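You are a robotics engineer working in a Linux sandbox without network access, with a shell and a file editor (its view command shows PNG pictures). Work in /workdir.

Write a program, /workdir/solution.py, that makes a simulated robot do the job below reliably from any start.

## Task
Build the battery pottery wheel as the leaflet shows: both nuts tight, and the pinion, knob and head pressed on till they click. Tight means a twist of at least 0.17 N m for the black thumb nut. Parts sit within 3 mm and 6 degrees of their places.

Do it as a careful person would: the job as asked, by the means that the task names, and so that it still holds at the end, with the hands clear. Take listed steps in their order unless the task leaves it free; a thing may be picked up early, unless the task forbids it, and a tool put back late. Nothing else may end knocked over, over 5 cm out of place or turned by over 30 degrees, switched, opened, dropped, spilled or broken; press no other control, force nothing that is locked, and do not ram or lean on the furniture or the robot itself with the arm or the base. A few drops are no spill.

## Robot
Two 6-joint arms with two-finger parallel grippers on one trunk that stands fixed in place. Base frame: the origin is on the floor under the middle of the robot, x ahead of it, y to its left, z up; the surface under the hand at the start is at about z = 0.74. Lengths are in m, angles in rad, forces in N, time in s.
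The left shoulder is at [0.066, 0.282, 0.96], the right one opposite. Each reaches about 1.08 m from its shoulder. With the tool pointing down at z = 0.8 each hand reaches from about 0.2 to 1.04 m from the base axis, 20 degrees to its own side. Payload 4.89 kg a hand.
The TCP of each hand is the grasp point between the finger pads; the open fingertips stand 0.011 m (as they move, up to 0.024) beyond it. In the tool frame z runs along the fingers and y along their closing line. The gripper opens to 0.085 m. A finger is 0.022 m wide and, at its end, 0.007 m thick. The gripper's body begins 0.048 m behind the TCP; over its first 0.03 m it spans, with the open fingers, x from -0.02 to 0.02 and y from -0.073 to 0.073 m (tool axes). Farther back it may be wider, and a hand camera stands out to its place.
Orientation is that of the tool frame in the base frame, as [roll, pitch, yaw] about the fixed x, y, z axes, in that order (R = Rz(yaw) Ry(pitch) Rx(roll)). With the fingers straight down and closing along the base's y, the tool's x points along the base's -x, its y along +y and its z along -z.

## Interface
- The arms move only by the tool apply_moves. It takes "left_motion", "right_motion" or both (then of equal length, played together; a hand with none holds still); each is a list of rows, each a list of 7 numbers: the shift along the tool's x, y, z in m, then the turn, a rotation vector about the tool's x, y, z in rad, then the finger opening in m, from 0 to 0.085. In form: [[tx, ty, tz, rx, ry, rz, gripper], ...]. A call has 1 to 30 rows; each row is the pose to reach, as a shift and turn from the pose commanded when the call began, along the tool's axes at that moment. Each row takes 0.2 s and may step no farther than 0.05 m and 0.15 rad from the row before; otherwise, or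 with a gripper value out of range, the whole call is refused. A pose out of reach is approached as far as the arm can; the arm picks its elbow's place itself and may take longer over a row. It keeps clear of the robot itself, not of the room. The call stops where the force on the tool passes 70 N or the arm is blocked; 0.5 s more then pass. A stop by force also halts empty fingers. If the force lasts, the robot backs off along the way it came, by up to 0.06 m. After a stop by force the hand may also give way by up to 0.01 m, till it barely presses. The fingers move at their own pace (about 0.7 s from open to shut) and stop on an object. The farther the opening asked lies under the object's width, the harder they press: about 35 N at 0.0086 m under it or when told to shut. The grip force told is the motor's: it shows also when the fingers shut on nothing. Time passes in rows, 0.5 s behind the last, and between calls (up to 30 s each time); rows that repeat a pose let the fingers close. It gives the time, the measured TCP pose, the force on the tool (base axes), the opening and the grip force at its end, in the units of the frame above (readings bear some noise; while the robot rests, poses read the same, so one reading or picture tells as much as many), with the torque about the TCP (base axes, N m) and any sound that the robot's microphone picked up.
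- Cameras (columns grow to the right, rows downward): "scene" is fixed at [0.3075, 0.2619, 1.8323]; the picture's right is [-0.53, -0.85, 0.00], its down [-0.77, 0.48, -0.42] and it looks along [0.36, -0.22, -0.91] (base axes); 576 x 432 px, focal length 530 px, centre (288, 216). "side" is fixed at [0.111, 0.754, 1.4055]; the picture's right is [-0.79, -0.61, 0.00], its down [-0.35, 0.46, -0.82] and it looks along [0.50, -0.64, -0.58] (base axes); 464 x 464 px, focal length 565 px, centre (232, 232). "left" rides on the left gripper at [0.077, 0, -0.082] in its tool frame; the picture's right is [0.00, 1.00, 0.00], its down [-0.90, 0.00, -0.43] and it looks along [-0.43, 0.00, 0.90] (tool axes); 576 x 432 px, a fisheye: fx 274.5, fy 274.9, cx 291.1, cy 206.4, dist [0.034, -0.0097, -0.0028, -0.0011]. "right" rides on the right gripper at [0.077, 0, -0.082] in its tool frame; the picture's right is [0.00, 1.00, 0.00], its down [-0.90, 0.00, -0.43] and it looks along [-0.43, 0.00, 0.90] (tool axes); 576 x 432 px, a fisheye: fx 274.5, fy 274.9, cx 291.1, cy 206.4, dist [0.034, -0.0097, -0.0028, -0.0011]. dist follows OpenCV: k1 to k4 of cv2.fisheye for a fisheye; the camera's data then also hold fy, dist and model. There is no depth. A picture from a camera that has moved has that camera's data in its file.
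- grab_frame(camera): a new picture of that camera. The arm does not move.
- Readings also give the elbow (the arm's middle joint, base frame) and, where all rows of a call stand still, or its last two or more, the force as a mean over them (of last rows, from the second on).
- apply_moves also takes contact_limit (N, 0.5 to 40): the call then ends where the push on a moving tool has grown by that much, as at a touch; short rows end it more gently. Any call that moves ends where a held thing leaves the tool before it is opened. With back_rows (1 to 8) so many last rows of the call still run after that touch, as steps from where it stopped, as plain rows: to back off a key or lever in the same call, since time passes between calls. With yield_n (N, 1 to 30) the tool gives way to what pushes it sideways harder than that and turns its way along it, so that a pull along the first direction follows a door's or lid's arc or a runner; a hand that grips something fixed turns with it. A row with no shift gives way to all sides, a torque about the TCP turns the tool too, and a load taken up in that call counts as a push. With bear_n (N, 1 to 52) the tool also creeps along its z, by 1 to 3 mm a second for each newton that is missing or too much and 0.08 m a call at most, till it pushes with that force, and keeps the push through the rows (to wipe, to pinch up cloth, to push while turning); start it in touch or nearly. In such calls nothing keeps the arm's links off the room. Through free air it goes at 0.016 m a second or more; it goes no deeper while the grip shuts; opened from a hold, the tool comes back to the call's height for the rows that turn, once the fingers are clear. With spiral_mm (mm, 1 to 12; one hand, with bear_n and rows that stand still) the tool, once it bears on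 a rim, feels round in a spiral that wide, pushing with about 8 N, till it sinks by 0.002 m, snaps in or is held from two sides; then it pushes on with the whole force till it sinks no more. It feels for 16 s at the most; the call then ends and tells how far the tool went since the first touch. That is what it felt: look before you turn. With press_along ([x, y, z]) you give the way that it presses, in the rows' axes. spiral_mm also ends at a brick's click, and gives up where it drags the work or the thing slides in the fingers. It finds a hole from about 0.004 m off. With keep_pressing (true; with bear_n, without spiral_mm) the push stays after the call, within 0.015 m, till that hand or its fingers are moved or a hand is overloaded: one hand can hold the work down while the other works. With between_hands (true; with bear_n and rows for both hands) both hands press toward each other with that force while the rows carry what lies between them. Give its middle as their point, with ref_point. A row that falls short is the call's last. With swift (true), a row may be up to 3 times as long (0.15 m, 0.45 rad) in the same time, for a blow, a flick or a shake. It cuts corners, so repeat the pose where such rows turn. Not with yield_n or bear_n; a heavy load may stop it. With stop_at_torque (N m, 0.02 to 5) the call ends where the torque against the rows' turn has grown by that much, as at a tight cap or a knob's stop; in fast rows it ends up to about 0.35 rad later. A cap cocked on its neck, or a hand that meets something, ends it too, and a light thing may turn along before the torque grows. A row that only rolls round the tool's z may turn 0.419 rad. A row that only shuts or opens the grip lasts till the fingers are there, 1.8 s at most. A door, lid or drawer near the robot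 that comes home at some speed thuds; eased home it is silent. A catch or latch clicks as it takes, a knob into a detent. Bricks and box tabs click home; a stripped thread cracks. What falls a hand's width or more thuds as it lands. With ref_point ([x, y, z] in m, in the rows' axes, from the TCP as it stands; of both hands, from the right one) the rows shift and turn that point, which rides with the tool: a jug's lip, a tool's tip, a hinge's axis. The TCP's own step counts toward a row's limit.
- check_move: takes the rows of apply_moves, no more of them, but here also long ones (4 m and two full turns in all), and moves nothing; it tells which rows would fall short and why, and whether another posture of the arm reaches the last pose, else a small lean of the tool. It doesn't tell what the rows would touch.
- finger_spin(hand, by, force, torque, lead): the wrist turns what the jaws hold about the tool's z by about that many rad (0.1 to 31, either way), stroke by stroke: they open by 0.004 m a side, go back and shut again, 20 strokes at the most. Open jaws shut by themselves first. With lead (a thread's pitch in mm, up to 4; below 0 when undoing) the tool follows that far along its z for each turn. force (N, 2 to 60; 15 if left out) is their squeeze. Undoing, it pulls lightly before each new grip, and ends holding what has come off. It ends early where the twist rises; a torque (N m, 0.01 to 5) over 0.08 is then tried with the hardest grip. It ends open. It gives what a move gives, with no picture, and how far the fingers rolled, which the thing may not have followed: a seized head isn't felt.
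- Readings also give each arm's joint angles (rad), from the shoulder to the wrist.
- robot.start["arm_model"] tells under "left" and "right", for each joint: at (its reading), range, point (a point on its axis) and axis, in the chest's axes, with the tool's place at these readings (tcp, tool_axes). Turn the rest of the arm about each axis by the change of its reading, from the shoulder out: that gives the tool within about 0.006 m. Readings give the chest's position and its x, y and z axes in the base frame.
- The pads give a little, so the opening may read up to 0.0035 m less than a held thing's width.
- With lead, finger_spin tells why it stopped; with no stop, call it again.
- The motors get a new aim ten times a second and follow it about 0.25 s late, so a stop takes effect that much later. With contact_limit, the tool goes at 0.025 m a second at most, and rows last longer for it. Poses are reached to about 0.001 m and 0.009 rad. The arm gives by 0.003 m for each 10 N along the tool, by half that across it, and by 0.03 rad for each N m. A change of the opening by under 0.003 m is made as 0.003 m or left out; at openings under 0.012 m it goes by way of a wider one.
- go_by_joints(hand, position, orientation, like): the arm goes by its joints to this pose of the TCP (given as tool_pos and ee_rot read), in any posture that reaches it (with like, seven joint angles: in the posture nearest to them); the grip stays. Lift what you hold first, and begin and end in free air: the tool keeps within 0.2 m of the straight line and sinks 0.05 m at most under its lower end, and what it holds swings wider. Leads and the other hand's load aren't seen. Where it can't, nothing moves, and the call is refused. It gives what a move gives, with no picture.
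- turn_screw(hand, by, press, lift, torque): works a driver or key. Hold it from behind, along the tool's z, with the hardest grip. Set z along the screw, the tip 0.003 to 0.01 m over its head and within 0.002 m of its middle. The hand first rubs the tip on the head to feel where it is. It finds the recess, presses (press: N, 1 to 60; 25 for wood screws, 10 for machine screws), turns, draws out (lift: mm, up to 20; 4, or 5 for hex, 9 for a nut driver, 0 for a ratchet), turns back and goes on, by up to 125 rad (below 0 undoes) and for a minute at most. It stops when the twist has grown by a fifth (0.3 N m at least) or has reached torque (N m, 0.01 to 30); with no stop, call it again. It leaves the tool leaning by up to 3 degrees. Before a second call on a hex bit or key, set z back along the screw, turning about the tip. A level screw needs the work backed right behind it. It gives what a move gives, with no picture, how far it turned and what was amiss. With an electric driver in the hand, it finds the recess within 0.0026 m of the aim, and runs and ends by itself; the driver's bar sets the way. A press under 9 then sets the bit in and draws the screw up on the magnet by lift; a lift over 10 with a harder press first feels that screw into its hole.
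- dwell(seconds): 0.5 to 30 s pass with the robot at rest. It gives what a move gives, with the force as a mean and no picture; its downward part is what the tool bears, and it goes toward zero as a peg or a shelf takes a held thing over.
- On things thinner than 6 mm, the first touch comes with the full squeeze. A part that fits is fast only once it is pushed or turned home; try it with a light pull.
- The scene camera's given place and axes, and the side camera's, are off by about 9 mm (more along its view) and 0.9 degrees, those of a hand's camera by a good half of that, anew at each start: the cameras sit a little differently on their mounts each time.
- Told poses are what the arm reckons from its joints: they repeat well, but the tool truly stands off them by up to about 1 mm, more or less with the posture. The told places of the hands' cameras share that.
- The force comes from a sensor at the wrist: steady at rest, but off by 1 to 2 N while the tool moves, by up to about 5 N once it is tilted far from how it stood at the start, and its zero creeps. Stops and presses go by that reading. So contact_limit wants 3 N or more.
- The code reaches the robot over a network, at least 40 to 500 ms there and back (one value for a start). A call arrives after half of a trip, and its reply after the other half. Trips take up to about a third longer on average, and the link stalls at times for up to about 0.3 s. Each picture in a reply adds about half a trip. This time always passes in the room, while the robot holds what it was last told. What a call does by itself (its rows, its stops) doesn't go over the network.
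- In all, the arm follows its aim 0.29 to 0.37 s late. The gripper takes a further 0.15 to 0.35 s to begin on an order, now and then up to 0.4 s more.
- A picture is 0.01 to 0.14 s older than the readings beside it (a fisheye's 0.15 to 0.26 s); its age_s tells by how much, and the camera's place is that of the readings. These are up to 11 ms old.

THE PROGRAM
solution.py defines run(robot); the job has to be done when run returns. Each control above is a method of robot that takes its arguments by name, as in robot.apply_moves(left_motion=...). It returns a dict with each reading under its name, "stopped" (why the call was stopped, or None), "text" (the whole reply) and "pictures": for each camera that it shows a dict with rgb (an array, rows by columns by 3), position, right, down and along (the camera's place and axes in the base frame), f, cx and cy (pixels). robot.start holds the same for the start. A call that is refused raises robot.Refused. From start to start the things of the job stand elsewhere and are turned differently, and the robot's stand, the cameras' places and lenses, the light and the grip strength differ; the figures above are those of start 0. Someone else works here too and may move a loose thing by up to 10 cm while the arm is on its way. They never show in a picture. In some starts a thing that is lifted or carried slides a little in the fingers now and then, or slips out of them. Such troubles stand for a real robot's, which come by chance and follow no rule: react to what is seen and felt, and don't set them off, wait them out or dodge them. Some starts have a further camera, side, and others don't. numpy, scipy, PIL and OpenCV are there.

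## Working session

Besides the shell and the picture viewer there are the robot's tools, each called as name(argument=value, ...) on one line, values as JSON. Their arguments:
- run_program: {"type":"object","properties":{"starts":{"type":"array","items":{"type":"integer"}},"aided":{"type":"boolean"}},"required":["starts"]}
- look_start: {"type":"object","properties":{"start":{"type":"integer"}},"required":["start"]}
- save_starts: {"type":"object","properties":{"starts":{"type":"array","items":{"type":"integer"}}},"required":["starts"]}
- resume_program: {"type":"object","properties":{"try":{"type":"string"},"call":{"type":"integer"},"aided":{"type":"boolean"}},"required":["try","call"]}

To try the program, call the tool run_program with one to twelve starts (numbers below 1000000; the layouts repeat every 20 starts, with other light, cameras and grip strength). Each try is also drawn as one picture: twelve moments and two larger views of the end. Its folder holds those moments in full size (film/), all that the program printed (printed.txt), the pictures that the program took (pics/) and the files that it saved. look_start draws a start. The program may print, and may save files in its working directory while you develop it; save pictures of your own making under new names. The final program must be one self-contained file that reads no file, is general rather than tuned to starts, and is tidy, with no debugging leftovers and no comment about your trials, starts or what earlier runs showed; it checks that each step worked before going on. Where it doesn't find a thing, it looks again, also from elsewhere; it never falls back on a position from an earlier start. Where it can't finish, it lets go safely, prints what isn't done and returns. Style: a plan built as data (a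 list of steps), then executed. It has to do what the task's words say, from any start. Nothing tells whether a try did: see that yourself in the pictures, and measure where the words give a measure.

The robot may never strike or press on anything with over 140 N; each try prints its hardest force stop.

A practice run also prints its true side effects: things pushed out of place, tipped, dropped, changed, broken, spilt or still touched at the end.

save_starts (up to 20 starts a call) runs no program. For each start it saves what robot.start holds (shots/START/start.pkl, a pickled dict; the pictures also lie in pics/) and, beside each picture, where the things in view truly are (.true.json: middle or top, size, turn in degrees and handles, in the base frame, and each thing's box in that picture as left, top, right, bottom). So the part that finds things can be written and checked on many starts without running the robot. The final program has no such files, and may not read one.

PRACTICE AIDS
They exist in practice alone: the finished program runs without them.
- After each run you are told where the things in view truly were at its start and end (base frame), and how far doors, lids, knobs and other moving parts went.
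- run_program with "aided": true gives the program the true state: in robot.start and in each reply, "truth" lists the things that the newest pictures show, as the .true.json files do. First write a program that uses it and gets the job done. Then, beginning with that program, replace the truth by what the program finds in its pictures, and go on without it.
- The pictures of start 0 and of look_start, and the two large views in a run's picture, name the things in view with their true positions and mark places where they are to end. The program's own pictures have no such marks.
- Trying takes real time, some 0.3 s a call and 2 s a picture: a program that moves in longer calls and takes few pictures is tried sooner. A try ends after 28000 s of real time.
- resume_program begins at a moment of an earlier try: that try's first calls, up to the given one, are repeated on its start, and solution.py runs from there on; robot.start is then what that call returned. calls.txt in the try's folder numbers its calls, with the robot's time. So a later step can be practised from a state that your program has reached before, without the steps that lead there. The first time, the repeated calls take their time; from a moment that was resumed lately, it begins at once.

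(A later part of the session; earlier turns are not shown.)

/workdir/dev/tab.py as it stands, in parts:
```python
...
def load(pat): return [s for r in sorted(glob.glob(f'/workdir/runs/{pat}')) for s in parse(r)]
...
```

```bash
cd /workdir && cat dev/src/70*
```

```text
# ---------------------------------------------------------------- what stands where

WORK_AREA = np.array([(0.33, -0.65), (1.08, 0.65)])
SURE = 0.13                 # least rating at which a part counts as seen


class Bench:
    """The poses of all things whose place is known."""

    def __init__(self):
        self.loose = {}         # in the base frame; the chassis and the leaflet are among them
        self.mounted = {}       # in the frame of the chassis

    def pose_of(self, part):
        return self.loose[CHASSIS] @ self.mounted[part] if part in self.mounted else self.loose[part]

    def things(self, without=()):
        parts = [*self.loose, *(self.mounted if CHASSIS in self.loose else ())]
        return [(part, self.pose_of(part)) for part in parts if part not in without]

    def points(self, without=()):
        """Points on everything that a hand could run into."""
        return np.concatenate([np.zeros((0, 3))] + [carry(pose, part.cloud) for part, pose in self.things(without)])

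    def sight(self, views, part, spread, **options):
        """(rating, pose) of a part near its known pose."""
        pose = self.pose_of(part)
        return rate(views, part, pose, spread, neighbours(self.things(), part, pose), **options)

    def sight_wheel(self, views, others=()):
        """Measures where the chassis with all its parts stands; tells whether it is about where it was."""
        model = [(part.solids, self.pose_of(part)) for part in (CHASSIS, *self.mounted)]
        pose, support = fit(views, model, sliding(CHASSIS, 0.004, 0.05), others, reaches=(6, 4, 2.5, 1.5, 1, 1))
        note('chassis', support, inv(self.loose[CHASSIS]) @ pose)
        if support > 0.2:
            self.loose[CHASSIS] = pose
        return support > 0.2

    def gone(self, views):
        """The loose things whose places these views show well, but without them."""
        gone = []
        for part, pose in list(self.loose.items()):
            others = neighbours(self.things(), part, pose)
            points = carry(pose, part.cloud[::5])
            good = [view for view in views if view.shows(points, () if part is CHASSIS else others).mean() > 0.85
                    and unit(view.eye - pose[:3, 3])[2] > 0.7]
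            if not good or part is LEAFLET:
                continue
            if part is CHASSIS:
                there = self.sight_wheel(good)
            else:
                rating, pose = self.sight(good, part, sliding(part, 0.003))
                there = rating > 0.5 * SURE
                note('stock', part.name, rating) if rating < 0.2 else None
            if not there:
                gone.append(part)
        return gone

    def find(self, views, parts, area):
        """Looks for parts in the views and enters those that it finds, the large ones first."""
        for group in ([CHASSIS], [LEAFLET], [part for part in parts if part not in (CHASSIS, LEAFLET)]):
            group = [part for part in group if part in parts]
            known = self.things()
            backdrops = [Backdrop(view, known) for view in views] if group else []
            matches = []
            for part in group:
                if part is CHASSIS and COVER in self.mounted:
                    found = find_standing(backdrops, COVER, area, known, TABLE + self.mounted[COVER][2, 3])
                    found = [(rating, pose @ inv(self.mounted[COVER])) for rating, pose in found]
                else:
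                    found = find_standing(backdrops, part, area, known)
                matches += [(rating, part, pose) for rating, pose in found if rating > SURE]
            for rating, part, pose in sorted(matches, key=lambda match: -match[0]):
                middle = carry(pose, part.middle)
                taken = any(norm(carry(at, thing.middle) - middle) < 12 * MM for thing, at in self.loose.items())
                if part not in self.loose and not taken:
                    self.loose[part] = pose
                    note('found', part.name, rating, pose)

    def spots(self, part):
        """Free places on the table for a part, as (x, y, room round it)."""
        points = self.points([part])[:, :2]
        grid = lattice(*WORK_AREA, 0.02).reshape(-1, 2)
        grid = grid[[cv2.pointPolygonTest(self.table_top, tuple(point), True) > part.radius for point in grid]]
        return np.c_[grid, cKDTree(points).query(grid)[0] - part.radius]


# ---------------------------------------------------------------- doing the job

TRIES = 6
CARRY_HEIGHT = TABLE + 0.08     # clears every loose part
NUT_TORQUE = 0.24


class Builder:
    def __init__(self, robot):
        self.robot = robot
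        self.hands = [Hand(robot, name) for name in ('left', 'right')]
        self.bench = Bench()
        self.load = None

    # Moving about.

    def travel(self, hand, target):
        """Goes to a pose by the lowest way that is clear, with the other hand out of the way."""
        for other in self.hands:
            if other is not hand and target is not hand.rest and apart(other.pose, other.rest) > 0.02:
                self.travel(other, other.rest)
        points = self.bench.points()
        bodies = [(gripper(max(hand.opening, hand.width)) + CAMERA_AND_WRIST, np.eye(4))]
        below = 25 * MM
        if hand.load:
            part, held = hand.load
            bodies.append(([box('black', *part.middle[:2] / MM, *(part.high - part.low)[:2] / MM, 0, part.height / MM)], held))
            below = max(below, hand.pose[2, 3] - carry(hand.pose @ held, part.cloud)[:, 2].min())
        lowest = max(hand.pose[2, 3], target[2, 3], CARRY_HEIGHT + below if apart(hand.pose, target) > 0.015 else 0)
        best = (-np.inf, None)
        for height in lowest + np.arange(0, 0.2, 0.02):
            corners = [hand.nearest_reached(raised(pose, height - pose[2, 3])) for pose in (hand.pose, target)]
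            way = corners[:1] + hand.between(*corners, step=0.015)
            room = min(clearance(boxes, pose @ offset, points) for pose in way for boxes, offset in bodies)
            best = max(best, (room, corners), key=lambda choice: choice[0])
            if room > 15 * MM:
                break
        stops = [pose for pose, end in zip(best[1], (hand.pose, target)) if norm(pose - end) > 1e-6]
        hand.go(*stops, target, step=0.028 if hand.load else 0.047)

    # Looking.

    def calibrate(self, hand, views):
        """Finds how the hand's camera sits on its mount, with further views of the chassis from three sides."""
        middle = raised(self.bench.loose[CHASSIS], 15 * MM)[:3, 3]
        outward = np.arctan2(*(middle - hand.shoulder)[1::-1])
        for turn, lean in ((-75, -10), (0, 20), (75, 0)):
            axes = tool_axes(outward + turn * DEG, lean * DEG)
            self.travel(hand, hand.nearest_reached(frame(middle - axes @ [-0.018, 0, 0.117], axes)))
            views.append(hand.look())
        pose, support = fit(views, [(CHASSIS.solids, self.bench.loose[CHASSIS])], [0.01, 0.01, MM, 0, 0, 0.1],
                            reaches=(10, 8, 6, 4, 3, 2, 1.5, 1, 1), mount_spread=[0.005, 0.005, 0.01, 0.012, 0.012, 0.012])
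        note('calibrated', hand.name, support, inv(views[0].told) @ views[0].pose, pose[2, 3] - TABLE)
        if support < 0.4:
            raise Trouble('the chassis did not stay where it was seen')
        error = pose[2, 3] - TABLE
        hand.mount, hand.height_error = inv(views[0].told) @ views[0].pose, hand.height_error + error
        hand.pose, self.bench.loose[CHASSIS] = raised(hand.pose, -error), raised(pose, -error)
        for view in views:
            view.pose = raised(view.pose, -error)

    def sweep(self, hand, shift=0.0):
        """Views of a hand's half of the table from high up."""
        views = []
        for x, y in ((0.57, 0.4), (0.78, 0.4), (0.78, 0.12), (0.57, 0.12)):
            self.travel(hand, frame((x - shift, (y - 2 * shift) * hand.side, 1.04), tool_axes(5 * shift)))
            views.append(hand.look())
        return views

    def survey(self):
        """Calibrates both cameras and finds everything on the table."""
        views = []
        for hand in self.hands:
            for attempt in range(3):
                own = self.sweep(hand, 0.03 * attempt)
                self.bench.loose.pop(CHASSIS, None)
                self.bench.find(own, [CHASSIS, LEAFLET] if LEAFLET not in self.bench.loose else [CHASSIS], WORK_AREA)
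                if CHASSIS in self.bench.loose and self.attempt(self.calibrate, hand, own):
                    break
            else:
                raise Trouble('the chassis was not found')
            views += own
        self.bench.loose.pop(LEAFLET, None)
        self.bench.find(views, self.missing() + [LEAFLET], WORK_AREA)
        feet = np.concatenate([carry(pose, part.cloud) for part, pose in self.bench.things([LEAFLET])])
        self.bench.table_top = cv2.convexHull(feet[:, :2].astype(np.float32))

    def missing(self):
        parts = [CHASSIS] + [step.part for step in PLAN]
        return [part for part in parts if part not in self.bench.loose and part not in self.bench.mounted]

    def update(self, views, area):
        for part in self.bench.gone(views):
            note('gone', part.name)
            del self.bench.loose[part]
        self.bench.find(views, self.missing(), area)

    def search(self, wanted, near=None):
        """Looks for missing things, round a place and then all over the table, until the wanted ones are found."""
        if near is not None:
            hand = min(self.hands, key=lambda hand: norm(hand.shoulder[:2] - near) + 0.1 * (apart(hand.pose, hand.rest) < 0.02))
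            hand.opening = WIDE_OPEN
            outward, views = np.arctan2(*(near - hand.shoulder[:2])[::-1]), []
            for turn in (-60, 0, 60):
                axes = tool_axes(outward + turn * DEG)
                self.travel(hand, hand.nearest_reached(frame((*near - 0.03 * axes[:2, 0], TABLE + 0.19), axes)))
                views.append(hand.look())
            self.update(views, near + [[-0.2], [0.2]])
        for attempt in range(1):
            if not set(wanted) & set(self.missing()):
                return
            for hand in self.hands:
                hand.opening = WIDE_OPEN
            self.update([view for hand in self.hands for view in self.sweep(hand, 0.04 * attempt)], WORK_AREA)
        for part in set(wanted) & set(self.missing()):
            raise Hopeless(f'the {part.name} was not found')

    # Handling.

    def take(self, hand, part, grip):
        """Looks at a part from close by, grips it and measures how it sits in the fingers."""
        bench = self.bench
        rise = part.height - part.tips * MM + HOVER
        hand.opening = part.width * MM + FINGER_ROOM
        self.travel(hand, raised(grip, rise))
        view = hand.look()
        rating, pose = bench.sight([view], part, sliding(part, 0.005), reaches=(6, 4, 2.5, 1.5, 1, 1))
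        note('see ' + part.name, rating, inv(bench.loose[part]) @ pose, show=(view, part, pose))
        if rating < 0.3 * SURE:
            raise Lost(part, bench.loose.pop(part))
        grip = (pose if part.jaws else frame(pose[:3, 3], bench.loose[part][:3, :3])) @ inv(bench.loose[part]) @ grip
        bench.loose[part] = pose
        if hand.move(raised(grip, rise - HOVER / 2), grip, contact_limit=6) and hand.pose[2, 3] > grip[2, 3] + 2 * MM:
            raise Lost(part, bench.loose.pop(part))
        hand.set_opening(0)
        del bench.loose[part]
        if abs(hand.width - part.width * MM) > 3.5 * MM:
            raise Lost(part, pose)
        view = hand.look()
        pose, support = fit([view], [(part.solids, pose)], sliding(part, MM, 0.03), neighbours(bench.things(), part, pose))
        hand.load = part, inv(hand.pose) @ pose
        note('held', support, hand.width, hand.load[1], show=(view, part, pose))
        hand.go(raised(hand.pose, 0.02))

    def release(self, hand, part):
        hand.load = None
        hand.set_opening(hand.width + FINGER_ROOM if hand.opening == 0 else hand.opening)
        clear = hand.nearest_reached(raised(hand.pose, part.height - part.tips * MM + HOVER))
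        if hand.move(clear):
            hand.go(clear)

    def check_load(self, hand, view):
        """Whether the held part still sits in the fingers as it did."""
        part, held = hand.load
        pose = hand.pose @ held
        found, support = fit([view], [(part.solids, pose)], sliding(part, 0.003, 0), neighbours(self.bench.things(), part, pose),
                             reaches=(6, 4, 2.5, 1.5, 1, 1))
        note('load', support, inv(hand.pose) @ frame(found[:3, 3], hand.pose[:3, :3]) @ frame(-held[:3, 3]), show=(view, part, found))
        tool = [(part.solids, pose)]
        f3, s3 = fit([view], [([], hand.pose), *tool], [0.004, 0.0005, 0.004, 0, 0.15, 0], reaches=(6, 4, 2.5, 1.5, 1, 1))
        note('load3', s3, inv(hand.pose) @ f3)
        return True

    def put_down(self, hand, place):
        """Stands the held part on the table; `place` is the pose of the tool there."""
        part, held = hand.load
        self.travel(hand, raised(place, 25 * MM))
        hand.move(raised(place, -15 * MM), contact_limit=4)
        hand.check_hold()
        pose = hand.pose @ held
        self.bench.loose[part] = upright(*pose[:2, 3], TABLE, yaw_of(pose))
        self.release(hand, part)

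    def seat_for(self, step, held_pose):
        """Where the step's part has to go, turned as little as may be from the way that it is held."""
        part, seat = step.part, self.bench.loose[CHASSIS] @ step.seat
        if step.onto is not CHASSIS:
            home = next(earlier.seat for earlier in PLAN if earlier.part is step.onto)
            seat[:2, 3] = (self.bench.pose_of(step.onto) @ inv(home) @ step.seat)[:2, 3]
        wanted, yaw = yaw_of(seat), yaw_of(held_pose)
        if step.meshes:
            other = self.bench.pose_of(step.meshes)
            toward = np.arctan2(*(other - seat)[1::-1, 3])
            wanted = toward + part.period * (DEG / 2 - (yaw_of(other) - toward - np.pi) / step.meshes.period)
        if part.jaws or step.meshes:
            yaw += wrap(wanted - yaw, part.period * DEG)
        return upright(*seat[:3, 3], yaw)

    def way_to_seat(self, step, source, points):
        """The cheapest (cost, grip, tool pose at the seat, hand) for a step whose part stands at `source`."""
        leans = (0,) if step.finish == 'tighten' else LEANS
        target = self.bench.loose[CHASSIS] @ step.seat
        return min(((*best_grips(hand, step.part, source, target, step.rise, points, leans), hand) for hand in self.hands),
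                   key=lambda way: way[0])

    def bring_nearer(self, step):
        """Moves a part to a free place from which one hand can take it to its seat."""
        part, source, points = step.part, self.bench.loose[step.part], self.bench.points([step.part])
        spots = self.bench.spots(part)
        spots = spots[spots[:, 2] > 15 * MM]
        costs = (norm(spots[:, :2] - source[:2, 3], axis=1) + norm(spots[:, :2] - (0.6, 0), axis=1) * 1.5
                 - 6 * np.minimum(spots[:, 2], 0.05))
        for x, y, _ in spots[np.argsort(costs)[:40]]:
            spot = upright(x, y, TABLE, yaw_of(source))
            cost, grip, place, hand = min(((*best_grips(hand, part, source, spot, 25 * MM, points, LEANS), hand)
                                           for hand in self.hands), key=lambda way: way[0])
            if cost < np.inf and self.way_to_seat(step, spot, points)[0] < np.inf:
                note('relay', part.name, hand.name, x, y)
                self.take(hand, part, grip)
                self.put_down(hand, place)
                return
        raise Hopeless(f'no hand can take the {part.name} to its place')

    def line_up(self, hand, step, place):
        """Brings the held part over its seat; gives the seat as it is measured from there."""
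        part, held = hand.load
        hover = raised(self.seat_for(step, place @ held), step.rise) @ inv(held)
        wide = part.radius > 0.04
        self.travel(hand, hand.nearest_reached(raised(hover, 0.02) @ frame((-part.radius, 0, 0))) if wide else hover)
        view = hand.look()
        if not self.bench.sight_wheel([view], [(part.solids, hand.pose @ held)]):
            raise Lost(CHASSIS, self.bench.loose[CHASSIS])
        if wide:
            self.travel(hand, raised(self.seat_for(step, place @ held), step.rise) @ inv(held))
            view = hand.look()
        if not self.check_load(hand, view):
            raise Trouble(f'the {part.name} slid in the fingers')
        return self.seat_for(step, hand.pose @ held)

    def lower(self, hand, step, seat):
        """Lowers the held part until it rests on something; gives how high it is then over its seat."""
        part, held = hand.load
        home = seat @ inv(held)
        hand.go(raised(home, step.rise - GAP / 2))
        hand.move(raised(home, -2.5 * MM), contact_limit=8)
        hand.check_hold()
        note('down', inv(seat) @ hand.measured @ held)
        if step.finish != 'tighten' and hand.measured[2, 3] - home[2, 3] > (3.5 if step.finish == 'click' else 2) * MM:
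            hand.bear([hand.pose] * 3, 12, spiral_mm=4)
            note('felt', inv(seat) @ hand.measured @ held)
        return hand.measured[2, 3] - home[2, 3]

    def press(self, hand, part):
        """Presses a part on until it clicks."""
        for force in (22, 27):
            hand.bear([hand.pose] * 6, force)
            note('pressed', force, hand.heard)
            if 'snap' in hand.heard:
                return
        raise Hopeless(f'the {part.name} did not click')

    def tighten(self, hand):
        """Runs a nut down its stud and tightens it."""
        hand.load, hand.opening = None, hand.width + FINGER_ROOM
        for _ in range(5):
            hand.read(self.robot.finger_spin(hand=hand.name, by=25, force=20, torque=NUT_TORQUE, lead=1.0))
            hand.pose = hand.measured
            note('spun', hand.reply['fingers rolled'], hand.reply['stopped'])
            if hand.reply['stopped'] or float(hand.reply['fingers rolled']) < 12:
                return

    def put_in(self, step):
        bench, part = self.bench, step.part
        if self.way_to_seat(step, bench.loose[part], bench.points([part]))[0] == np.inf:
            self.bring_nearer(step)
        cost, grip, place, hand = self.way_to_seat(step, bench.loose[part], bench.points([part]))
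        note('way', part.name, hand.name, cost, lean_of(grip @ np.diag([1, -1, -1, 1])))
        hand.origin = grip
        self.take(hand, part, grip)
        seat = self.line_up(hand, step, place)
        hand.heard = ''
        height = self.lower(hand, step, seat)
        if step.finish == 'click':
            if 'snap' not in hand.heard:
                self.press(hand, part)
        elif step.finish == 'tighten':
            self.tighten(hand)
        elif height > 2 * MM:
            hand.go(raised(hand.pose, step.rise - height))
            raise Trouble(f'the {part.name} did not go home')
        self.release(hand, part)
        view = hand.look()
        bench.mounted[part] = inv(bench.loose[CHASSIS]) @ seat
        bench.sight_wheel([view])
        rating, pose = bench.sight([view], part, sliding(part, 0.002))
        note('placed', rating, inv(bench.pose_of(part)) @ pose, show=(view, part, pose))
        bench.mounted[part] = inv(bench.loose[CHASSIS]) @ pose

    def attempt(self, action, *arguments):
        """Tries an action. After a trouble, frees the hands and finds what went astray."""
        try:
            action(*arguments)
            return True
        except Trouble as trouble:
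            note('TROUBLE', trouble)
            for hand in self.hands:
                if hand.load:
                    self.attempt(self.put_down, hand, hand.origin)
                elif hand.pose[2, 3] < TABLE + 0.15:
                    hand.set_opening(hand.width + FINGER_ROOM if hand.opening == 0 else hand.opening)
                    hand.go(hand.nearest_reached(raised(hand.pose, 0.06)))
            if isinstance(trouble, Lost):
                self.search([trouble.part], trouble.near)
            return False

    def carry_out(self, step):
        for _ in range(TRIES):
            self.search([CHASSIS, step.part])
            if self.attempt(self.put_in, step):
                return
        raise Hopeless(f'the {step.part.name} could not be put in')


def run(robot):
    builder = Builder(robot)
    builder.survey()
    for step in PLAN:
        try:
            builder.carry_out(step)
        except Hopeless as e:
            print(e)
            builder.bench.mounted[step.part] = step.seat
            for hand in builder.hands:
                if hand.load:
                    builder.release(hand, step.part)
    for hand in builder.hands:
        builder.travel(hand, hand.rest)
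```

```bash
cd /workdir && cat dev/harness.py dev/off.py dev/tab.py dev/build.sh solution.py; cat tmp/d.py tmp/k.py tmp/r2.py tmp/h.py; ls runs
```

```text
"""Development wrapper: logs notes, calls and views."""
import os; os.environ['OMP_NUM_THREADS']=os.environ['OPENBLAS_NUM_THREADS']='1'
import sys,pickle,time,traceback; sys.path.insert(0,'/workdir/dev')
import off, wheel, numpy as np, cv2
from off import six
STATE={'clock':0,'n':0,'pics':0,'truth':{}}
def fmt(a):
    if isinstance(a,np.ndarray): return str((six(a) if a.shape==(4,4) else a).round(1)).replace('  ',' ').replace('  ',' ')
    if isinstance(a,float): return f'{a:.4g}' if abs(a)<0.1 else f'{a:.2f}'
    return str(a)[:70]
def note(*a,show=None):
    with open('notes.txt','a') as f: f.write(f"[{STATE['n']} {STATE['clock']:.0f}s p{STATE['pics']}] "+' '.join(fmt(x) for x in a)+'\n')
    if show:
        os.makedirs('ov',exist_ok=True); v,p,T=show
        cv2.imwrite(f"ov/{STATE['pics']:03d}_{p.name.replace(' ','')}.jpg",off.overlay(v,p.solids,T,300,margin=14)[...,::-1])
wheel.note=note
class Spy:
    def __init__(s,r): s.r=r; s.start=r.start; s.Refused=r.Refused; s.see(r.start)
    def see(s,o):
        for t in o.get('truth') or []: STATE['truth'][t['name'] if 'nut' not in t['name'] else (round(t['centre'][0],2),round(t['centre'][1],2))]=t
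    def __getattr__(s,n):
        def call(**k):
            o=getattr(s.r,n)(**k); STATE['n']+=1; STATE['clock']=o.get('clock',STATE['clock']); s.see(o)
            if n=='grab_frame': STATE['pics']+=1; STATE['last']=o.get('truth')
            else:
                h='left' if 'left_motion' in k or k.get('hand')=='left' else 'right'
                extra=[l for l in o['text'].split('\n') if not l.startswith(('left','right','chest','clock'))]
                ks=[x for x in o if not x.startswith(('left','right','chest')) and x not in('clock','text','stopped','pictures','truth')]
                with open('calls.log','a') as f: f.write(f"[{STATE['n']} {STATE['clock']:.1f}] {n} {h} { {a:(b if 'motion' not in a else len(b)) for a,b in k.items()} } p={o[h+'_tool_pos']} F={o[h+'_force']} M={o[h+'_wrist_torque']} w={o[h+'_gripper_width']} g={o[h+'_finger_force']} {extra} {ks}\n")
            return o
        return call
VIEWS=[]
_look=wheel.Hand.look
def look(self):
    v=_look(self)
    if self.load:
        for t in STATE.get('last') or []:
            if (off.NAMES.get(t['name']) is self.load[0] or 'nut' in t['name'] and 'nut' in self.load[0].name) and t['centre'][2]>0.775 and np.linalg.norm(t['centre']-v.tool[:3,3])<0.08:
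                note('   truth in hand',(wheel.carry(np.linalg.inv(v.tool),t['centre'])-wheel.carry(self.load[1],self.load[0].middle))*1000,'tilt',t.get('tilt'))
    VIEWS.append(dict(n=STATE['pics'],call=STATE['n'],hand=self.name,pose=v.pose,told=v.told,tool=v.tool,w=self.width,focal=v.focal,centre=v.centre,dist=v.distortion,truth=STATE.get('last'))); return v
wheel.Hand.look=look
def run(robot,body=None):
    t0=time.time(); c0=time.process_time()
    try: (body or wheel.run)(Spy(robot))
    except Exception as e: print('EXC',repr(e),traceback.extract_tb(e.__traceback__)[-1][1:3]); traceback.print_exc(file=open('trace.txt','w'))
    pickle.dump(VIEWS,open('views.pkl','wb'))
    print('sim',STATE['clock'],'real',round(time.time()-t0),'cpu',round(time.process_time()-c0),'pics',STATE['pics'])
import os; os.environ['OMP_NUM_THREADS']=os.environ['OPENBLAS_NUM_THREADS']='1'
import sys,pickle,glob,time; sys.path.insert(0,'/workdir/dev')
import wheel
from wheel import *
from mont import montage
np.set_printoptions(suppress=True,precision=2,linewidth=170)
NAMES={'wheel chassis':CHASSIS,'battery pack':BATTERY,'blue speed control':CONTROL,'motor':MOTOR,'black spacer sleeve':SLEEVE,'brass thrust bearing':BEARING,'yellow idler gear':IDLER,'spindle gear':SPINDLE_GEAR,'green wheel cover':COVER,'purple slip pan':PAN,'teal guide post':POST,'teal guide arm':GUIDE_ARM,'red pinion':PINION,'white speed knob':KNOB}
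def true_poses(truth):
    out={}; nuts=list(NUTS)
    for t in truth:
        if t['name']=='black thumb nut':
            if not nuts: continue
            p=nuts.pop(0)
        elif t['name'] in NAMES: p=NAMES[t['name']]
        else: continue
        T=upright(*t['centre'][:2],t['foot_top_z'][0],np.radians(t['yaw']))
        if p is GUIDE_ARM: T=T@frame((-0.0227,0,0))
        out[p]=T
    return out
def load(run,tags=None):
    V=[]
    for e in pickle.load(open(f'/workdir/runs/{run}/log.pkl','rb')):
        if tags and e['tag'] not in tags: continue
        v=View(e['cam'],told_pose(e['cam']),np.eye(4),frame(e['mp'],e['mR']),min(e['w'],0.085)); v.tag=e['tag']; v.hand=e['hand']; v.truth=e['truth']; V.append(v)
    return V
def all_truth(V):
    d={}
    for v in V:
        for t in v.truth or []: d[(t['name'],round(t['centre'][0],2),round(t['centre'][1],2))]=t
    return true_poses(d.values())
def overlay(v,solids,T,size=500,others=(),margin=8):
    p,n,_=v.edges([(solids,T)],others); uv=v.project(p); a=v.project(carry(T,outline(solids,np.array([0,0,1.]),0.004)[0]))
    c=(a.max(0)+a.min(0))/2; h=(a.max(0)-a.min(0)).max()/2+margin; s=size/2/h
    im=cv2.warpAffine(v.rgb,np.array([[s,0,size/2-s*c[0]],[0,s,size/2-s*c[1]]]),(size,size),flags=cv2.INTER_CUBIC)
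    for q in (uv-c)*s+size/2: cv2.circle(im,tuple((q*16).astype(int)),12,(255,0,255),-1,cv2.LINE_AA,4)
    return im
def six(T): return np.r_[T[:3,3],turn_of(T)]*1000
def views(run):
    """Views of a harness run, by picture number."""
    import cv2
    V={}
    for e in pickle.load(open(f'/workdir/runs/{run}/views.pkl','rb')):
        V[e['n']]=e
    return V
def view(run,e):
    import cv2
    rgb=cv2.imread(sorted((f for f in glob.glob(f'/workdir/runs/{run}/pics/*.png') if '/000_' not in f),key=lambda f:int(f.split('/')[-1].split('_')[0]))[e['n']-1])[...,::-1].copy()
    v=View(dict(rgb=rgb,f=e['focal'][0],fy=e['focal'][1],cx=e['centre'][0],cy=e['centre'][1],dist=e['dist'][:4][::-1]),e['told'],inv(e['told'])@e['pose'],e['tool'],min(e['w'],0.085))
    v.truth=e['truth']; v.hand=e['hand']; return v
import sys,re,glob,collections
import numpy as np
def parse(run):
    steps=[];cur=None
    for l in open(f'{run}/notes.txt'):
        m=re.match(r'\[(\d+) (\d+)s p(\d+)\] +(.*)',l)
        if not m: continue
        t=m[4]; nums=[float(x) for x in re.findall(r'-?\d+\.?\d*(?:e-?\d+)?',t.replace('load3','loadx'))]
        if t.startswith('way '):
            cur={'part':re.match(r'way (.*) (left|right)',t)[1],'run':run.split('start')[-1],'call':int(m[1]),'lean':nums[-1]}; steps.append(cur)
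        elif cur is not None: cur.setdefault(t.split()[0],[]).append(nums); cur[t.split()[0]+'_p']=int(m[3]); cur['txt']=cur.get('txt','')+t
    return steps
def load(pat): return [s for r in sorted(glob.glob(f'/workdir/runs/{pat}')) for s in parse(r)]
if __name__=='__main__':
    S=load(sys.argv[1])
    for key in sys.argv[2:]:
        k,idx=key.split(':'); idx=[int(i) for i in idx.split(',')]; print('--',key)
        for p in dict.fromkeys(s['part'] for s in S):
            print(f'{p[-9:]:10s}',' '.join('/'.join(f'{s[k][0][i]:.2f}'.lstrip('0') if abs(s[k][0][i])<1 and i==0 and k not in('down','truth','felt') else f'{s[k][0][i]:.1f}' for i in idx) for s in S if s['part']==p and k in s))
#!/bin/sh
cat /workdir/dev/src/[0-9]*.py > /workdir/dev/wheel.py
import sys; sys.path.insert(0,'/workdir/dev')
import harness
def run(robot): harness.run(robot)
import sys; sys.path.insert(0,'/workdir/tmp')
from k import *
M=pickle.load(open('tmp/mounts.pkl','rb'))
for run in sys.argv[1:]:
    R={}
    wheel.note=lambda *a,**kw: R.__setitem__(a[1][-6:]+str(len(R)),round(float(a[2]),2)) if a[0]=='found' else None
    if run<'007':
        V=load(run)
        for v in V: v.pose=v.told@M[int(run[-1]),v.hand]
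    else: V=survey(run)
    tr=all_truth(V); t0=time.time()
    b=Bench(); b.find(V,[CHASSIS,LEAFLET]+[s.part for s in PLAN],WORK_AREA)
    e=max((float(round(min(apart(b.loose[p],tr[q]) for q in tr if q.name==p.name)*1000,1)),p.name) for p in tr if p in b.loose)
    print(run,len(b.loose),sorted(R.items(),key=lambda x:x[1])[:3],'worst',e,round(time.time()-t0),[p.name for p in b.gone(V)])
import sys,json; sys.path.insert(0,'/workdir/dev')
from off import *
wheel.note=lambda *a,**kw: None
ims=[];lab=[]
def survey(run):
    E=views(run); V=[view(run,E[n]) for n in range(1,15)]
    for hand,first,last in (('left',0,7),('right',7,14)):
        later=next(e for n,e in E.items() if n>14 and e['hand']==hand); mount=inv(later['told'])@later['pose']
        err=[float(l.split()[-1]) for l in open(f'/workdir/runs/{run}/notes.txt') if 'calibrated '+hand in l][0]
        for v in V[first:last]: v.pose=raised(v.told@mount,-err)
    return V
if __name__=='__main__':
  for k,part in ((6,BEARING),(10,BEARING),(4,HEAD),(6,HEAD)):
    V=survey(f'009_start{k}'); tr=all_truth(V)
    b=Bench(); b.find(V,[CHASSIS,LEAFLET],WORK_AREA); known=b.things(); B=[Backdrop(v,known) for v in V]
    F=sorted(find_standing(B,part,WORK_AREA,known),key=lambda m:-m[0])
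    print(k,part.name,[(round(r,2),p[:2,3].round(3)) for r,p in F],tr.get(part,np.eye(4))[:2,3])
    p=tr.get(part,F[0][1])
    for x in best_views(B,part,p[:3,3],4):
        v=x.view; r,P=rate([v],part,p,sliding(part,0.003),[])
        ims.append(overlay(v,part.solids,P,200)); lab.append(f'{k} {r:.2f} c{colour_match(v,part,P,[]):.2f}')
  montage(ims,7,'tmp/a.png',lab)
import sys,json; sys.path.insert(0,'/workdir/dev')
from off import *
class R: pass
def hands():
    r=R(); r.start=pickle.load(open('/workdir/shots/0/start.pkl','rb')); return [Hand(r,n) for n in ('left','right')]
def layout(k): return true_poses({(t['name'],round(t['centre'][0],2)):t for f in glob.glob(f'/workdir/shots/{k}/pics/*.true.json') for t in json.load(open(f))['things']}.values())
if __name__=='__main__':
  H=hands()
  for k in range(20):
    T=layout(k); C=T[CHASSIS]
    sp=[min(h.posture(raised(grips(s.part,C@s.seat,0)[0],s.rise))[0] for h in H) for s in PLAN]
    pts=np.concatenate([carry(p,q.cloud) for q,p in T.items() if q is not CHASSIS])
    print(k,C[:2,3],f'{max(sp):.3f}',PLAN[np.argmax(sp)].part.name,f'{sorted(sp)[-2]:.3f} gap {clearance([box("grey",0,0,190,120,0,200)],C,pts)*1000:.0f}')
import sys; sys.path.insert(0,'/workdir/dev')
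from off import *
import tab,re
P={s.part.name:s.part for s in PLAN}
def pairs():
    for s in tab.load('009*'):
        if 'load' not in s: continue
        run=f"009_start{s['run']}"; E=views(run); h=np.array(s['held'][0][-6:])/1000
        yield P[s['part']],view(run,E[s['held_p']]),view(run,E[s['load_p']]),nudge(h),s['run']
if __name__=='__main__':
  R={}
  for part,a,b,held,run in pairs():
    out=[]
    for v in (a,b):
        T=v.tool@held; colour_match(v,part,T,[])
        f,s=fit([v],[([],v.tool),(part.solids,T)],[0.002,0.002,0,0,0,0],reaches=(4,2.5,1.5,1,1)); out.append((six(inv(v.tool)@f),s))
    R.setdefault(part.name,[]).append(f'{(out[1][0]-out[0][0])[0]:.1f}/{(out[1][0]-out[0][0])[1]:.1f}({out[0][1]*100:.0f},{out[1][1]*100:.0f})')
  for k in R: print(k[-8:],*R[k][:9])
002_start0
003_start12
004_start12
005_start12
006_start0
006_start1
006_start2
006_start3
006_start4
006_start5
007_start0
008_start1
008_start2
008_start4
008_start7
009_start10
009_start3
009_start4
009_start5
009_start6
009_start7
009_start8
009_start9
010_start9
```

View /workdir/start0/pics/000_scene.png

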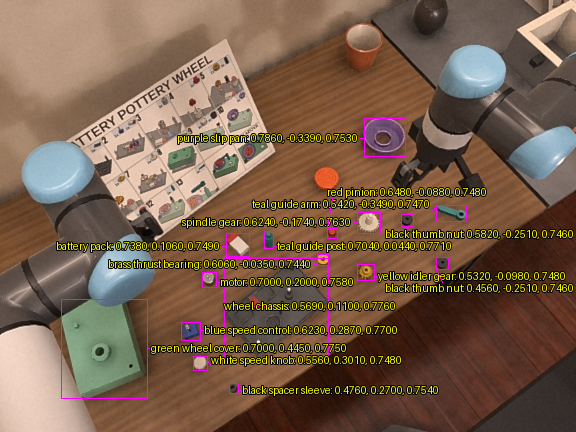

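```bash
cd /workdir && ls runs/009_start3 && head -c 3500 runs/009_start3/notes.txt && echo && grep -n "finger_spin" runs/009_start3/calls.log | head -4 | cut -c1-700; grep -h "left the tool" runs/00*/calls.log | cut -c1-500
```

```text
calls.log
calls.txt
film
film.png
notes.txt
ov
pics
printed.txt
solution.py
views.pkl
[9 15s p4] found chassis 0.34 [ 731.3 44.2 740.  -0.  -0. -1631.6]
[9 15s p4] found leaflet 0.44 [1070.1 60.4 740.  0.  0. 50.2]
[15 35s p7] calibrated left 0.62 [-5.2 -2.7 2.8 9.1 1.9 -3. ] 0.002312
[24 56s p11] found chassis 0.30 [ 718.4 37.5 740.  -0.  -0. -1640.9]
[30 73s p14] calibrated right 0.59 [-3.7 5. -3.4 -1.8 8.4 1.2] -0.0007158
[30 73s p14] found leaflet 0.40 [1060.1 52.1 740.  0.  0. 52.5]
[30 73s p14] found cover 0.68 [856.1 408.6 740. 0. 0. 753.5]
[30 73s p14] found spindle gear 0.68 [ 687.3 -256.1 740.  0.  0. -59.4]
[30 73s p14] found thumb nut 0.61 [ 622.1 -247.2 740.  0.  0.  0. ]
[30 73s p14] found battery pack 0.59 [ 678.2 382.8 740.  0.  0. -157.1]
[30 73s p14] found guide arm 0.59 [ 536.5 -128.1 740.  0.  0. -152.3]
[30 73s p14] found speed control 0.54 [ 608.5 236. 740.  0.  0. 1668.3]
[30 73s p14] found thumb nut 0.52 [617.8 -71.8 740. 0. 0. 0. ]
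[30 73s p14] found slip pan 0.51 [ 799.7 -272. 740.  0.  0.  0. ]
[30 73s p14] found thrust bearing 0.45 [874.5 99. 740. 0. 0. 0. ]
[30 73s p14] found guide post 0.45 [ 561.2 -346.4 740.  0.  0.  0. ]
[30 73s p14] found spacer sleeve 0.44 [654.8 193.5 740. 0. 0. 0. ]
[30 73s p14] found pinion 0.44 [553.2 311.1 740. 0. 0. 126.2]
[30 73s p14] found motor 0.39 [762.9 196.9 740. 0. 0. 0. ]
[30 73s p14] found speed knob 0.34 [522.1 71.1 740. 0. 0. 0. ]
[30 73s p14] found wheel head 0.30 [854.4 -41.4 740. 0. 0. 0. ]
[30 73s p14] found idler gear 0.29 [533.9 -45.5 740. 0. 0. 28.6]
[30 73s p14] way speed control left 7.56 0
[33 100s p15] see speed control 0.56 [ 0.3 0.2 0. 0. 0. -10.9]
[36 106s p16] held 0.42 0.024 [ -0.  0.1 33.2 3137.1 -2.4 -7.3]
[39 113s p17]    truth in hand [ 0.3 -1. 0.4] tilt 0
[39 113s p17] chassis 0.48 [-0.6 1.5 0. 0. 0. 3. ]
[39 113s p17] load 0.36 [ 0.2 -0. -0. -0. -0. 0. ]
[39 113s p17] load3 0.36 [ 1.1 -0.1 -1.1 -0. 9. 0. ]
[41 117s p17] down [ 0.1 0.3 0.2 -2.9 -6.7 0.4]
[44 120s p18] chassis 0.60 [-0.1 -0.1 0. 0. 0. -2.1]
[44 120s p18] placed 0.32 [-0. 0.1 0. 0. 0. 2.2]
[44 120s p18] way battery pack left 7.54 0
[46 125s p19] see battery pack 0.37 [-0.4 -0. 0. 0. 0. -9. ]
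[49 130s p20] held 0.54 0.0259 [ -0.4  0.1 34.6 -6.5 -3140.7  5.7]
[52 137s p21]    truth in hand [-0.8 -0.6 0. ] tilt 0
[52 137s p21] chassis 0.55 [0.1 0. 0. 0. 0. 1.5]
[52 137s p21] load 0.61 [-0.2 -0.2 0. -0. 0. 0. ]
[52 137s p21] load3 0.51 [ -1.7 0.3 3.4 -0. -62.6 0. ]
[54 140s p21] down [-0.2 0.1 -0.2 2. 0.9 3.6]
[57 143s p22] chassis 0.62 [-0.4 0.1 0. 0. 0. -1.1]
[57 143s p22] placed 0.66 [-0.2 -0. 0. 0. 0. -8.9]
[57 143s p22] way motor left 6.02 0
[59 149s p23] see motor 0.31 [ 0.9 -0.1 0. 0. 0. 0. ]
[62 154s p24] held 0.32 0.0256 [ -0.1 0.2 36.5 -2.7 3140.3 -6. ]
[65 161s p25]    truth in hand [ 0.3 -0.5 -0.2] tilt 0
[65 161s p25] chassis 0.54 [ 0.3 0. 0. 0. 0. -5.7]
[65 161s p25] load 0.26 [-0.9 0.1 -0. -0. -0. -0. ]
[65 161s p25] load3 0.26 [ 0.2 -0. -2.1 -0. 140.9 -0. ]
[67 166s p25] down [ 0.1 -0. 0.1 -4.8 -1.3 -3.5]
[70 169s p26] chassis 0.60 [-0.2 -0.2 0. 0. 0. 6. ]
[70 169s p26] placed 0.14 [ 0.1 0.1 0. 0. 0. -0. ]
[70 169s p26] way pinion left 4.08 0
[72 174s p27] see pinion 0.33 [ 0. -0.6 0. 0. 0. -14.4]
[75 179s p28] held 0.15 0.0147 [ 0.7 0.4 33.8 -8.7 3138.3 -2.9]
[78 186s p29]    truth in hand [ 0. -1.1 -0.2] tilt 0
[78 186s p29] chassis 0.58 [ 0.2 -0.1 0. 0. 0. 0.3]
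[78 186s p29] load 0.21 [-0.2 -0.6 0. 0. -0. 0. ]
[78 186s p29] load3 0.25 [-4. -0.3 2.3 -0. 76.9 0. ]
[80 190s p29] down [ 0. 0.3 6. -1.7 -1.3 -0.9]
[81 208s p29] felt [-2.3 0.6 -0.3 1.5 -6.3 -
133:[195 513.7] finger_spin right {'hand': 'right', 'by': 25, 'force': 20, 'torque': 0.24, 'lead': 1.0} p=[0.7623, -0.0418, 0.8348] F=[-0.6, 0.3, 0.0] M=[-0.05, -0.08, 0.02] w=0.0378 g=0.1 ['fingers rolled: 18.5', 'strokes: 7'] ['fingers rolled', 'strokes']
134:[196 577.1] finger_spin right {'hand': 'right', 'by': 25, 'force': 20, 'torque': 0.24, 'lead': 1.0} p=[0.7623, -0.0421, 0.8335] F=[0.2, -0.1, 0.2] M=[0.02, 0.04, 0.0] w=0.0371 g=0.1 ['fingers rolled: 15.708', 'strokes: 6'] ['fingers rolled', 'strokes']
135:[197 611.7] finger_spin right {'hand': 'right', 'by': 25, 'force': 20, 'torque': 0.24, 'lead': 1.0} p=[0.762, -0.0423, 0.8333] F=[1.0, -0.4, 1.2] M=[0.06, 0.14, 0.01] w=0.0371 g=0.0 ['fingers rolled: 3.543', 'strokes: 4', 'stopped: the twist at the wrist rose to the torque asked for'] ['fingers rolled', 'strokes']
145:[211 697.9] finger_spin right {'hand': 'right', 'by': 25, 'force': 20, 'torque': 0.24, 'lead': 1.0} p=[0.6838, 0.1241, 0.835] F=[0.8, -0.4, 1.3] M=[0.06, 0.12, 0.0] w=0.0371 g=0.0 ['fingers rolled: 18.326', 'strokes: 7'] ['fingers rolled', 'strokes']
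[262 717.1] apply_moves left {'left_motion': 11} p=[0.5812, 0.1131, 0.9219] F=[0.4, 0.2, 0.2] M=[-0.03, 0.08, 0.02] w=0.0 g=28.0 ['heard: thud', 'stopped in row 8 (left hand): the held thing left the tool; the commanded pose is now the measured one'] ['heard', 'stopped in row 8 (left hand)']
[52 117.0] apply_moves left {'left_motion': 22} p=[0.6539, -0.0603, 0.8101] F=[0.3, 0.2, 0.3] M=[-0.03, 0.06, 0.0] w=0.0 g=28.5 ['stopped in row 22 (left hand): the held thing left the tool; the commanded pose is now the measured one'] ['stopped in row 22 (left hand)']
[56 125.3] apply_moves left {'left_motion': 22} p=[0.6511, 0.312, 0.8739] F=[-0.5, -0.3, 0.5] M=[0.03, -0.08, -0.01] w=0.0 g=26.9 ['heard: thud', 'stopped in row 8 (left hand): the held thing left the tool; the commanded pose is now the measured one'] ['heard', 'stopped in row 8 (left hand)']
[168 319.1] apply_moves left {'left_motion': 19} p=[0.7753, 0.3051, 0.9354] F=[0.7, 0.0, -0.5] M=[0.03, 0.11, 0.0] w=0.0 g=23.3 ['stopped in row 4 (left hand): the held thing left the tool; the commanded pose is now the measured one'] ['stopped in row 4 (left hand)']
```

```bash
cd /workdir && cat dev/mont.py | head -30; python - <<'E'
import cv2,numpy as np,glob
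ims=[cv2.resize(cv2.imread(glob.glob(f'shots/{k}/pics/*scene.png')[0]),(320,240),interpolation=cv2.INTER_AREA) for k in range(20)]
cv2.imwrite('tmp/a.png',np.vstack([np.hstack(ims[i*5:i*5+5]) for i in range(4)]))
E
grep -h "truth in hand" runs/009_start4/notes.txt | cut -c1-70 | head -8; grep -h "contact_limit': 8" runs/009_start3/calls.log | sed 's/.*F=/F=/' | cut -c1-200 | head -6
python - <<'E'
import sys; sys.path.insert(0,'/workdir/dev'); import tab
for s in tab.load('009*'):
    if 'nut' in s['part'] and 'chassis' in s: print(s['run'],s['chassis'][-1][1:3],s['chassis'][-1][-1],end=' | ')
E
```

```text
import sys, cv2, numpy as np
def montage(ims,cols,out=None,labels=None):
    h=max(i.shape[0] for i in ims); w=max(i.shape[1] for i in ims); rows=(len(ims)+cols-1)//cols
    W=np.zeros((h*rows,w*cols,3),np.uint8)
    for k,i in enumerate(ims):
        if i.ndim==2: i=np.dstack([i]*3)
        y,x=h*(k//cols),w*(k%cols); W[y:y+i.shape[0],x:x+i.shape[1]]=i
        if labels: cv2.putText(W,str(labels[k]),(x+3,y+14),0,0.45,(0,255,255),1,cv2.LINE_AA)
    if out: cv2.imwrite(out,W[...,::-1])
    return W
if __name__=='__main__':
    cols=int(sys.argv[1]); sc=float(sys.argv[2]); fs=sys.argv[3:]
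    montage([cv2.resize(cv2.imread(f)[...,::-1],None,fx=sc,fy=sc,interpolation=cv2.INTER_AREA if sc<1 else cv2.INTER_CUBIC) for f in fs],cols,'/workdir/tmp/a.png',[f.split('/')[-1][:-4] for f in fs])
[40 95s p17]    truth in hand [0.5 1.5 3.6] tilt 1
[73 153s p25]    truth in hand [-0.1 1. -0.2] tilt 0
[86 171s p29]    truth in hand [-0.4 0.9 -0.8] tilt 0
[99 190s p33]    truth in hand [-0.9 0.8 0.4] tilt 0
[113 210s p37]    truth in hand [-0.6 0.9 0.3] tilt 0
[127 244s p41]    truth in hand [-0.2 1.5 0.4] tilt 0
[140 263s p45]    truth in hand [-0.4 0.8 -0.2] tilt 0
[153 282s p49]    truth in hand [-0.8 1. 0. ] tilt 0
F=[0.4, -0.1, 1.4] M=[0.01, 0.02, 0.03] w=0.024 g=31.6 ["stopped in row 1 (left hand): the force on the tool changed by as much as was asked; the commanded pose now lies on the row's line, as far alon
F=[1.0, -0.2, 2.6] M=[0.09, 0.0, 0.01] w=0.0259 g=31.8 [] []
F=[-0.5, 0.1, 1.0] M=[0.01, -0.04, 0.01] w=0.0256 g=31.7 ["stopped in row 1 (left hand): the force on the tool changed by as much as was asked; the commanded pose now lies on the row's line, as far al
F=[0.3, -0.4, -0.2] M=[0.07, 0.04, 0.01] w=0.0147 g=32.0 ["stopped in row 1 (left hand): the force on the tool changed by as much as was asked; the commanded pose now lies on the row's line, as far al
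F=[0.0, -0.3, 0.7] M=[0.06, 0.0, 0.02] w=0.024 g=32.3 ["stopped in row 1 (left hand): the force on the tool changed by as much as was asked; the commanded pose now lies on the row's line, as far along
F=[-0.8, 0.5, 5.2] M=[0.01, 0.04, 0.02] w=0.0147 g=32.3 [] []
10 [0.3, 0.7] -8.0 | 10 [-0.3, -0.1] -0.8 | 3 [0.5, -0.2] -7.2 | 3 [-0.5, -0.7] 6.3 | 4 [0.2, 0.8] 1.8 | 4 [0.1, 0.6] 2.1 | 5 [-0.5, -1.1] -10.6 | 6 [0.1, 0.5] 2.7 | 6 [-0.1, 1.2] 1.5 | 7 [0.4, 0.5] -3.3 | 7 [-0.9, 0.2] -0.6 | 8 [0.2, 0.9] 12.5 | 8 [-0.1, -0.3] -1.7 | 9 [0.4, -0.2] 3.1 | 9 [-0.4, 0.5] 1.8 | 
```

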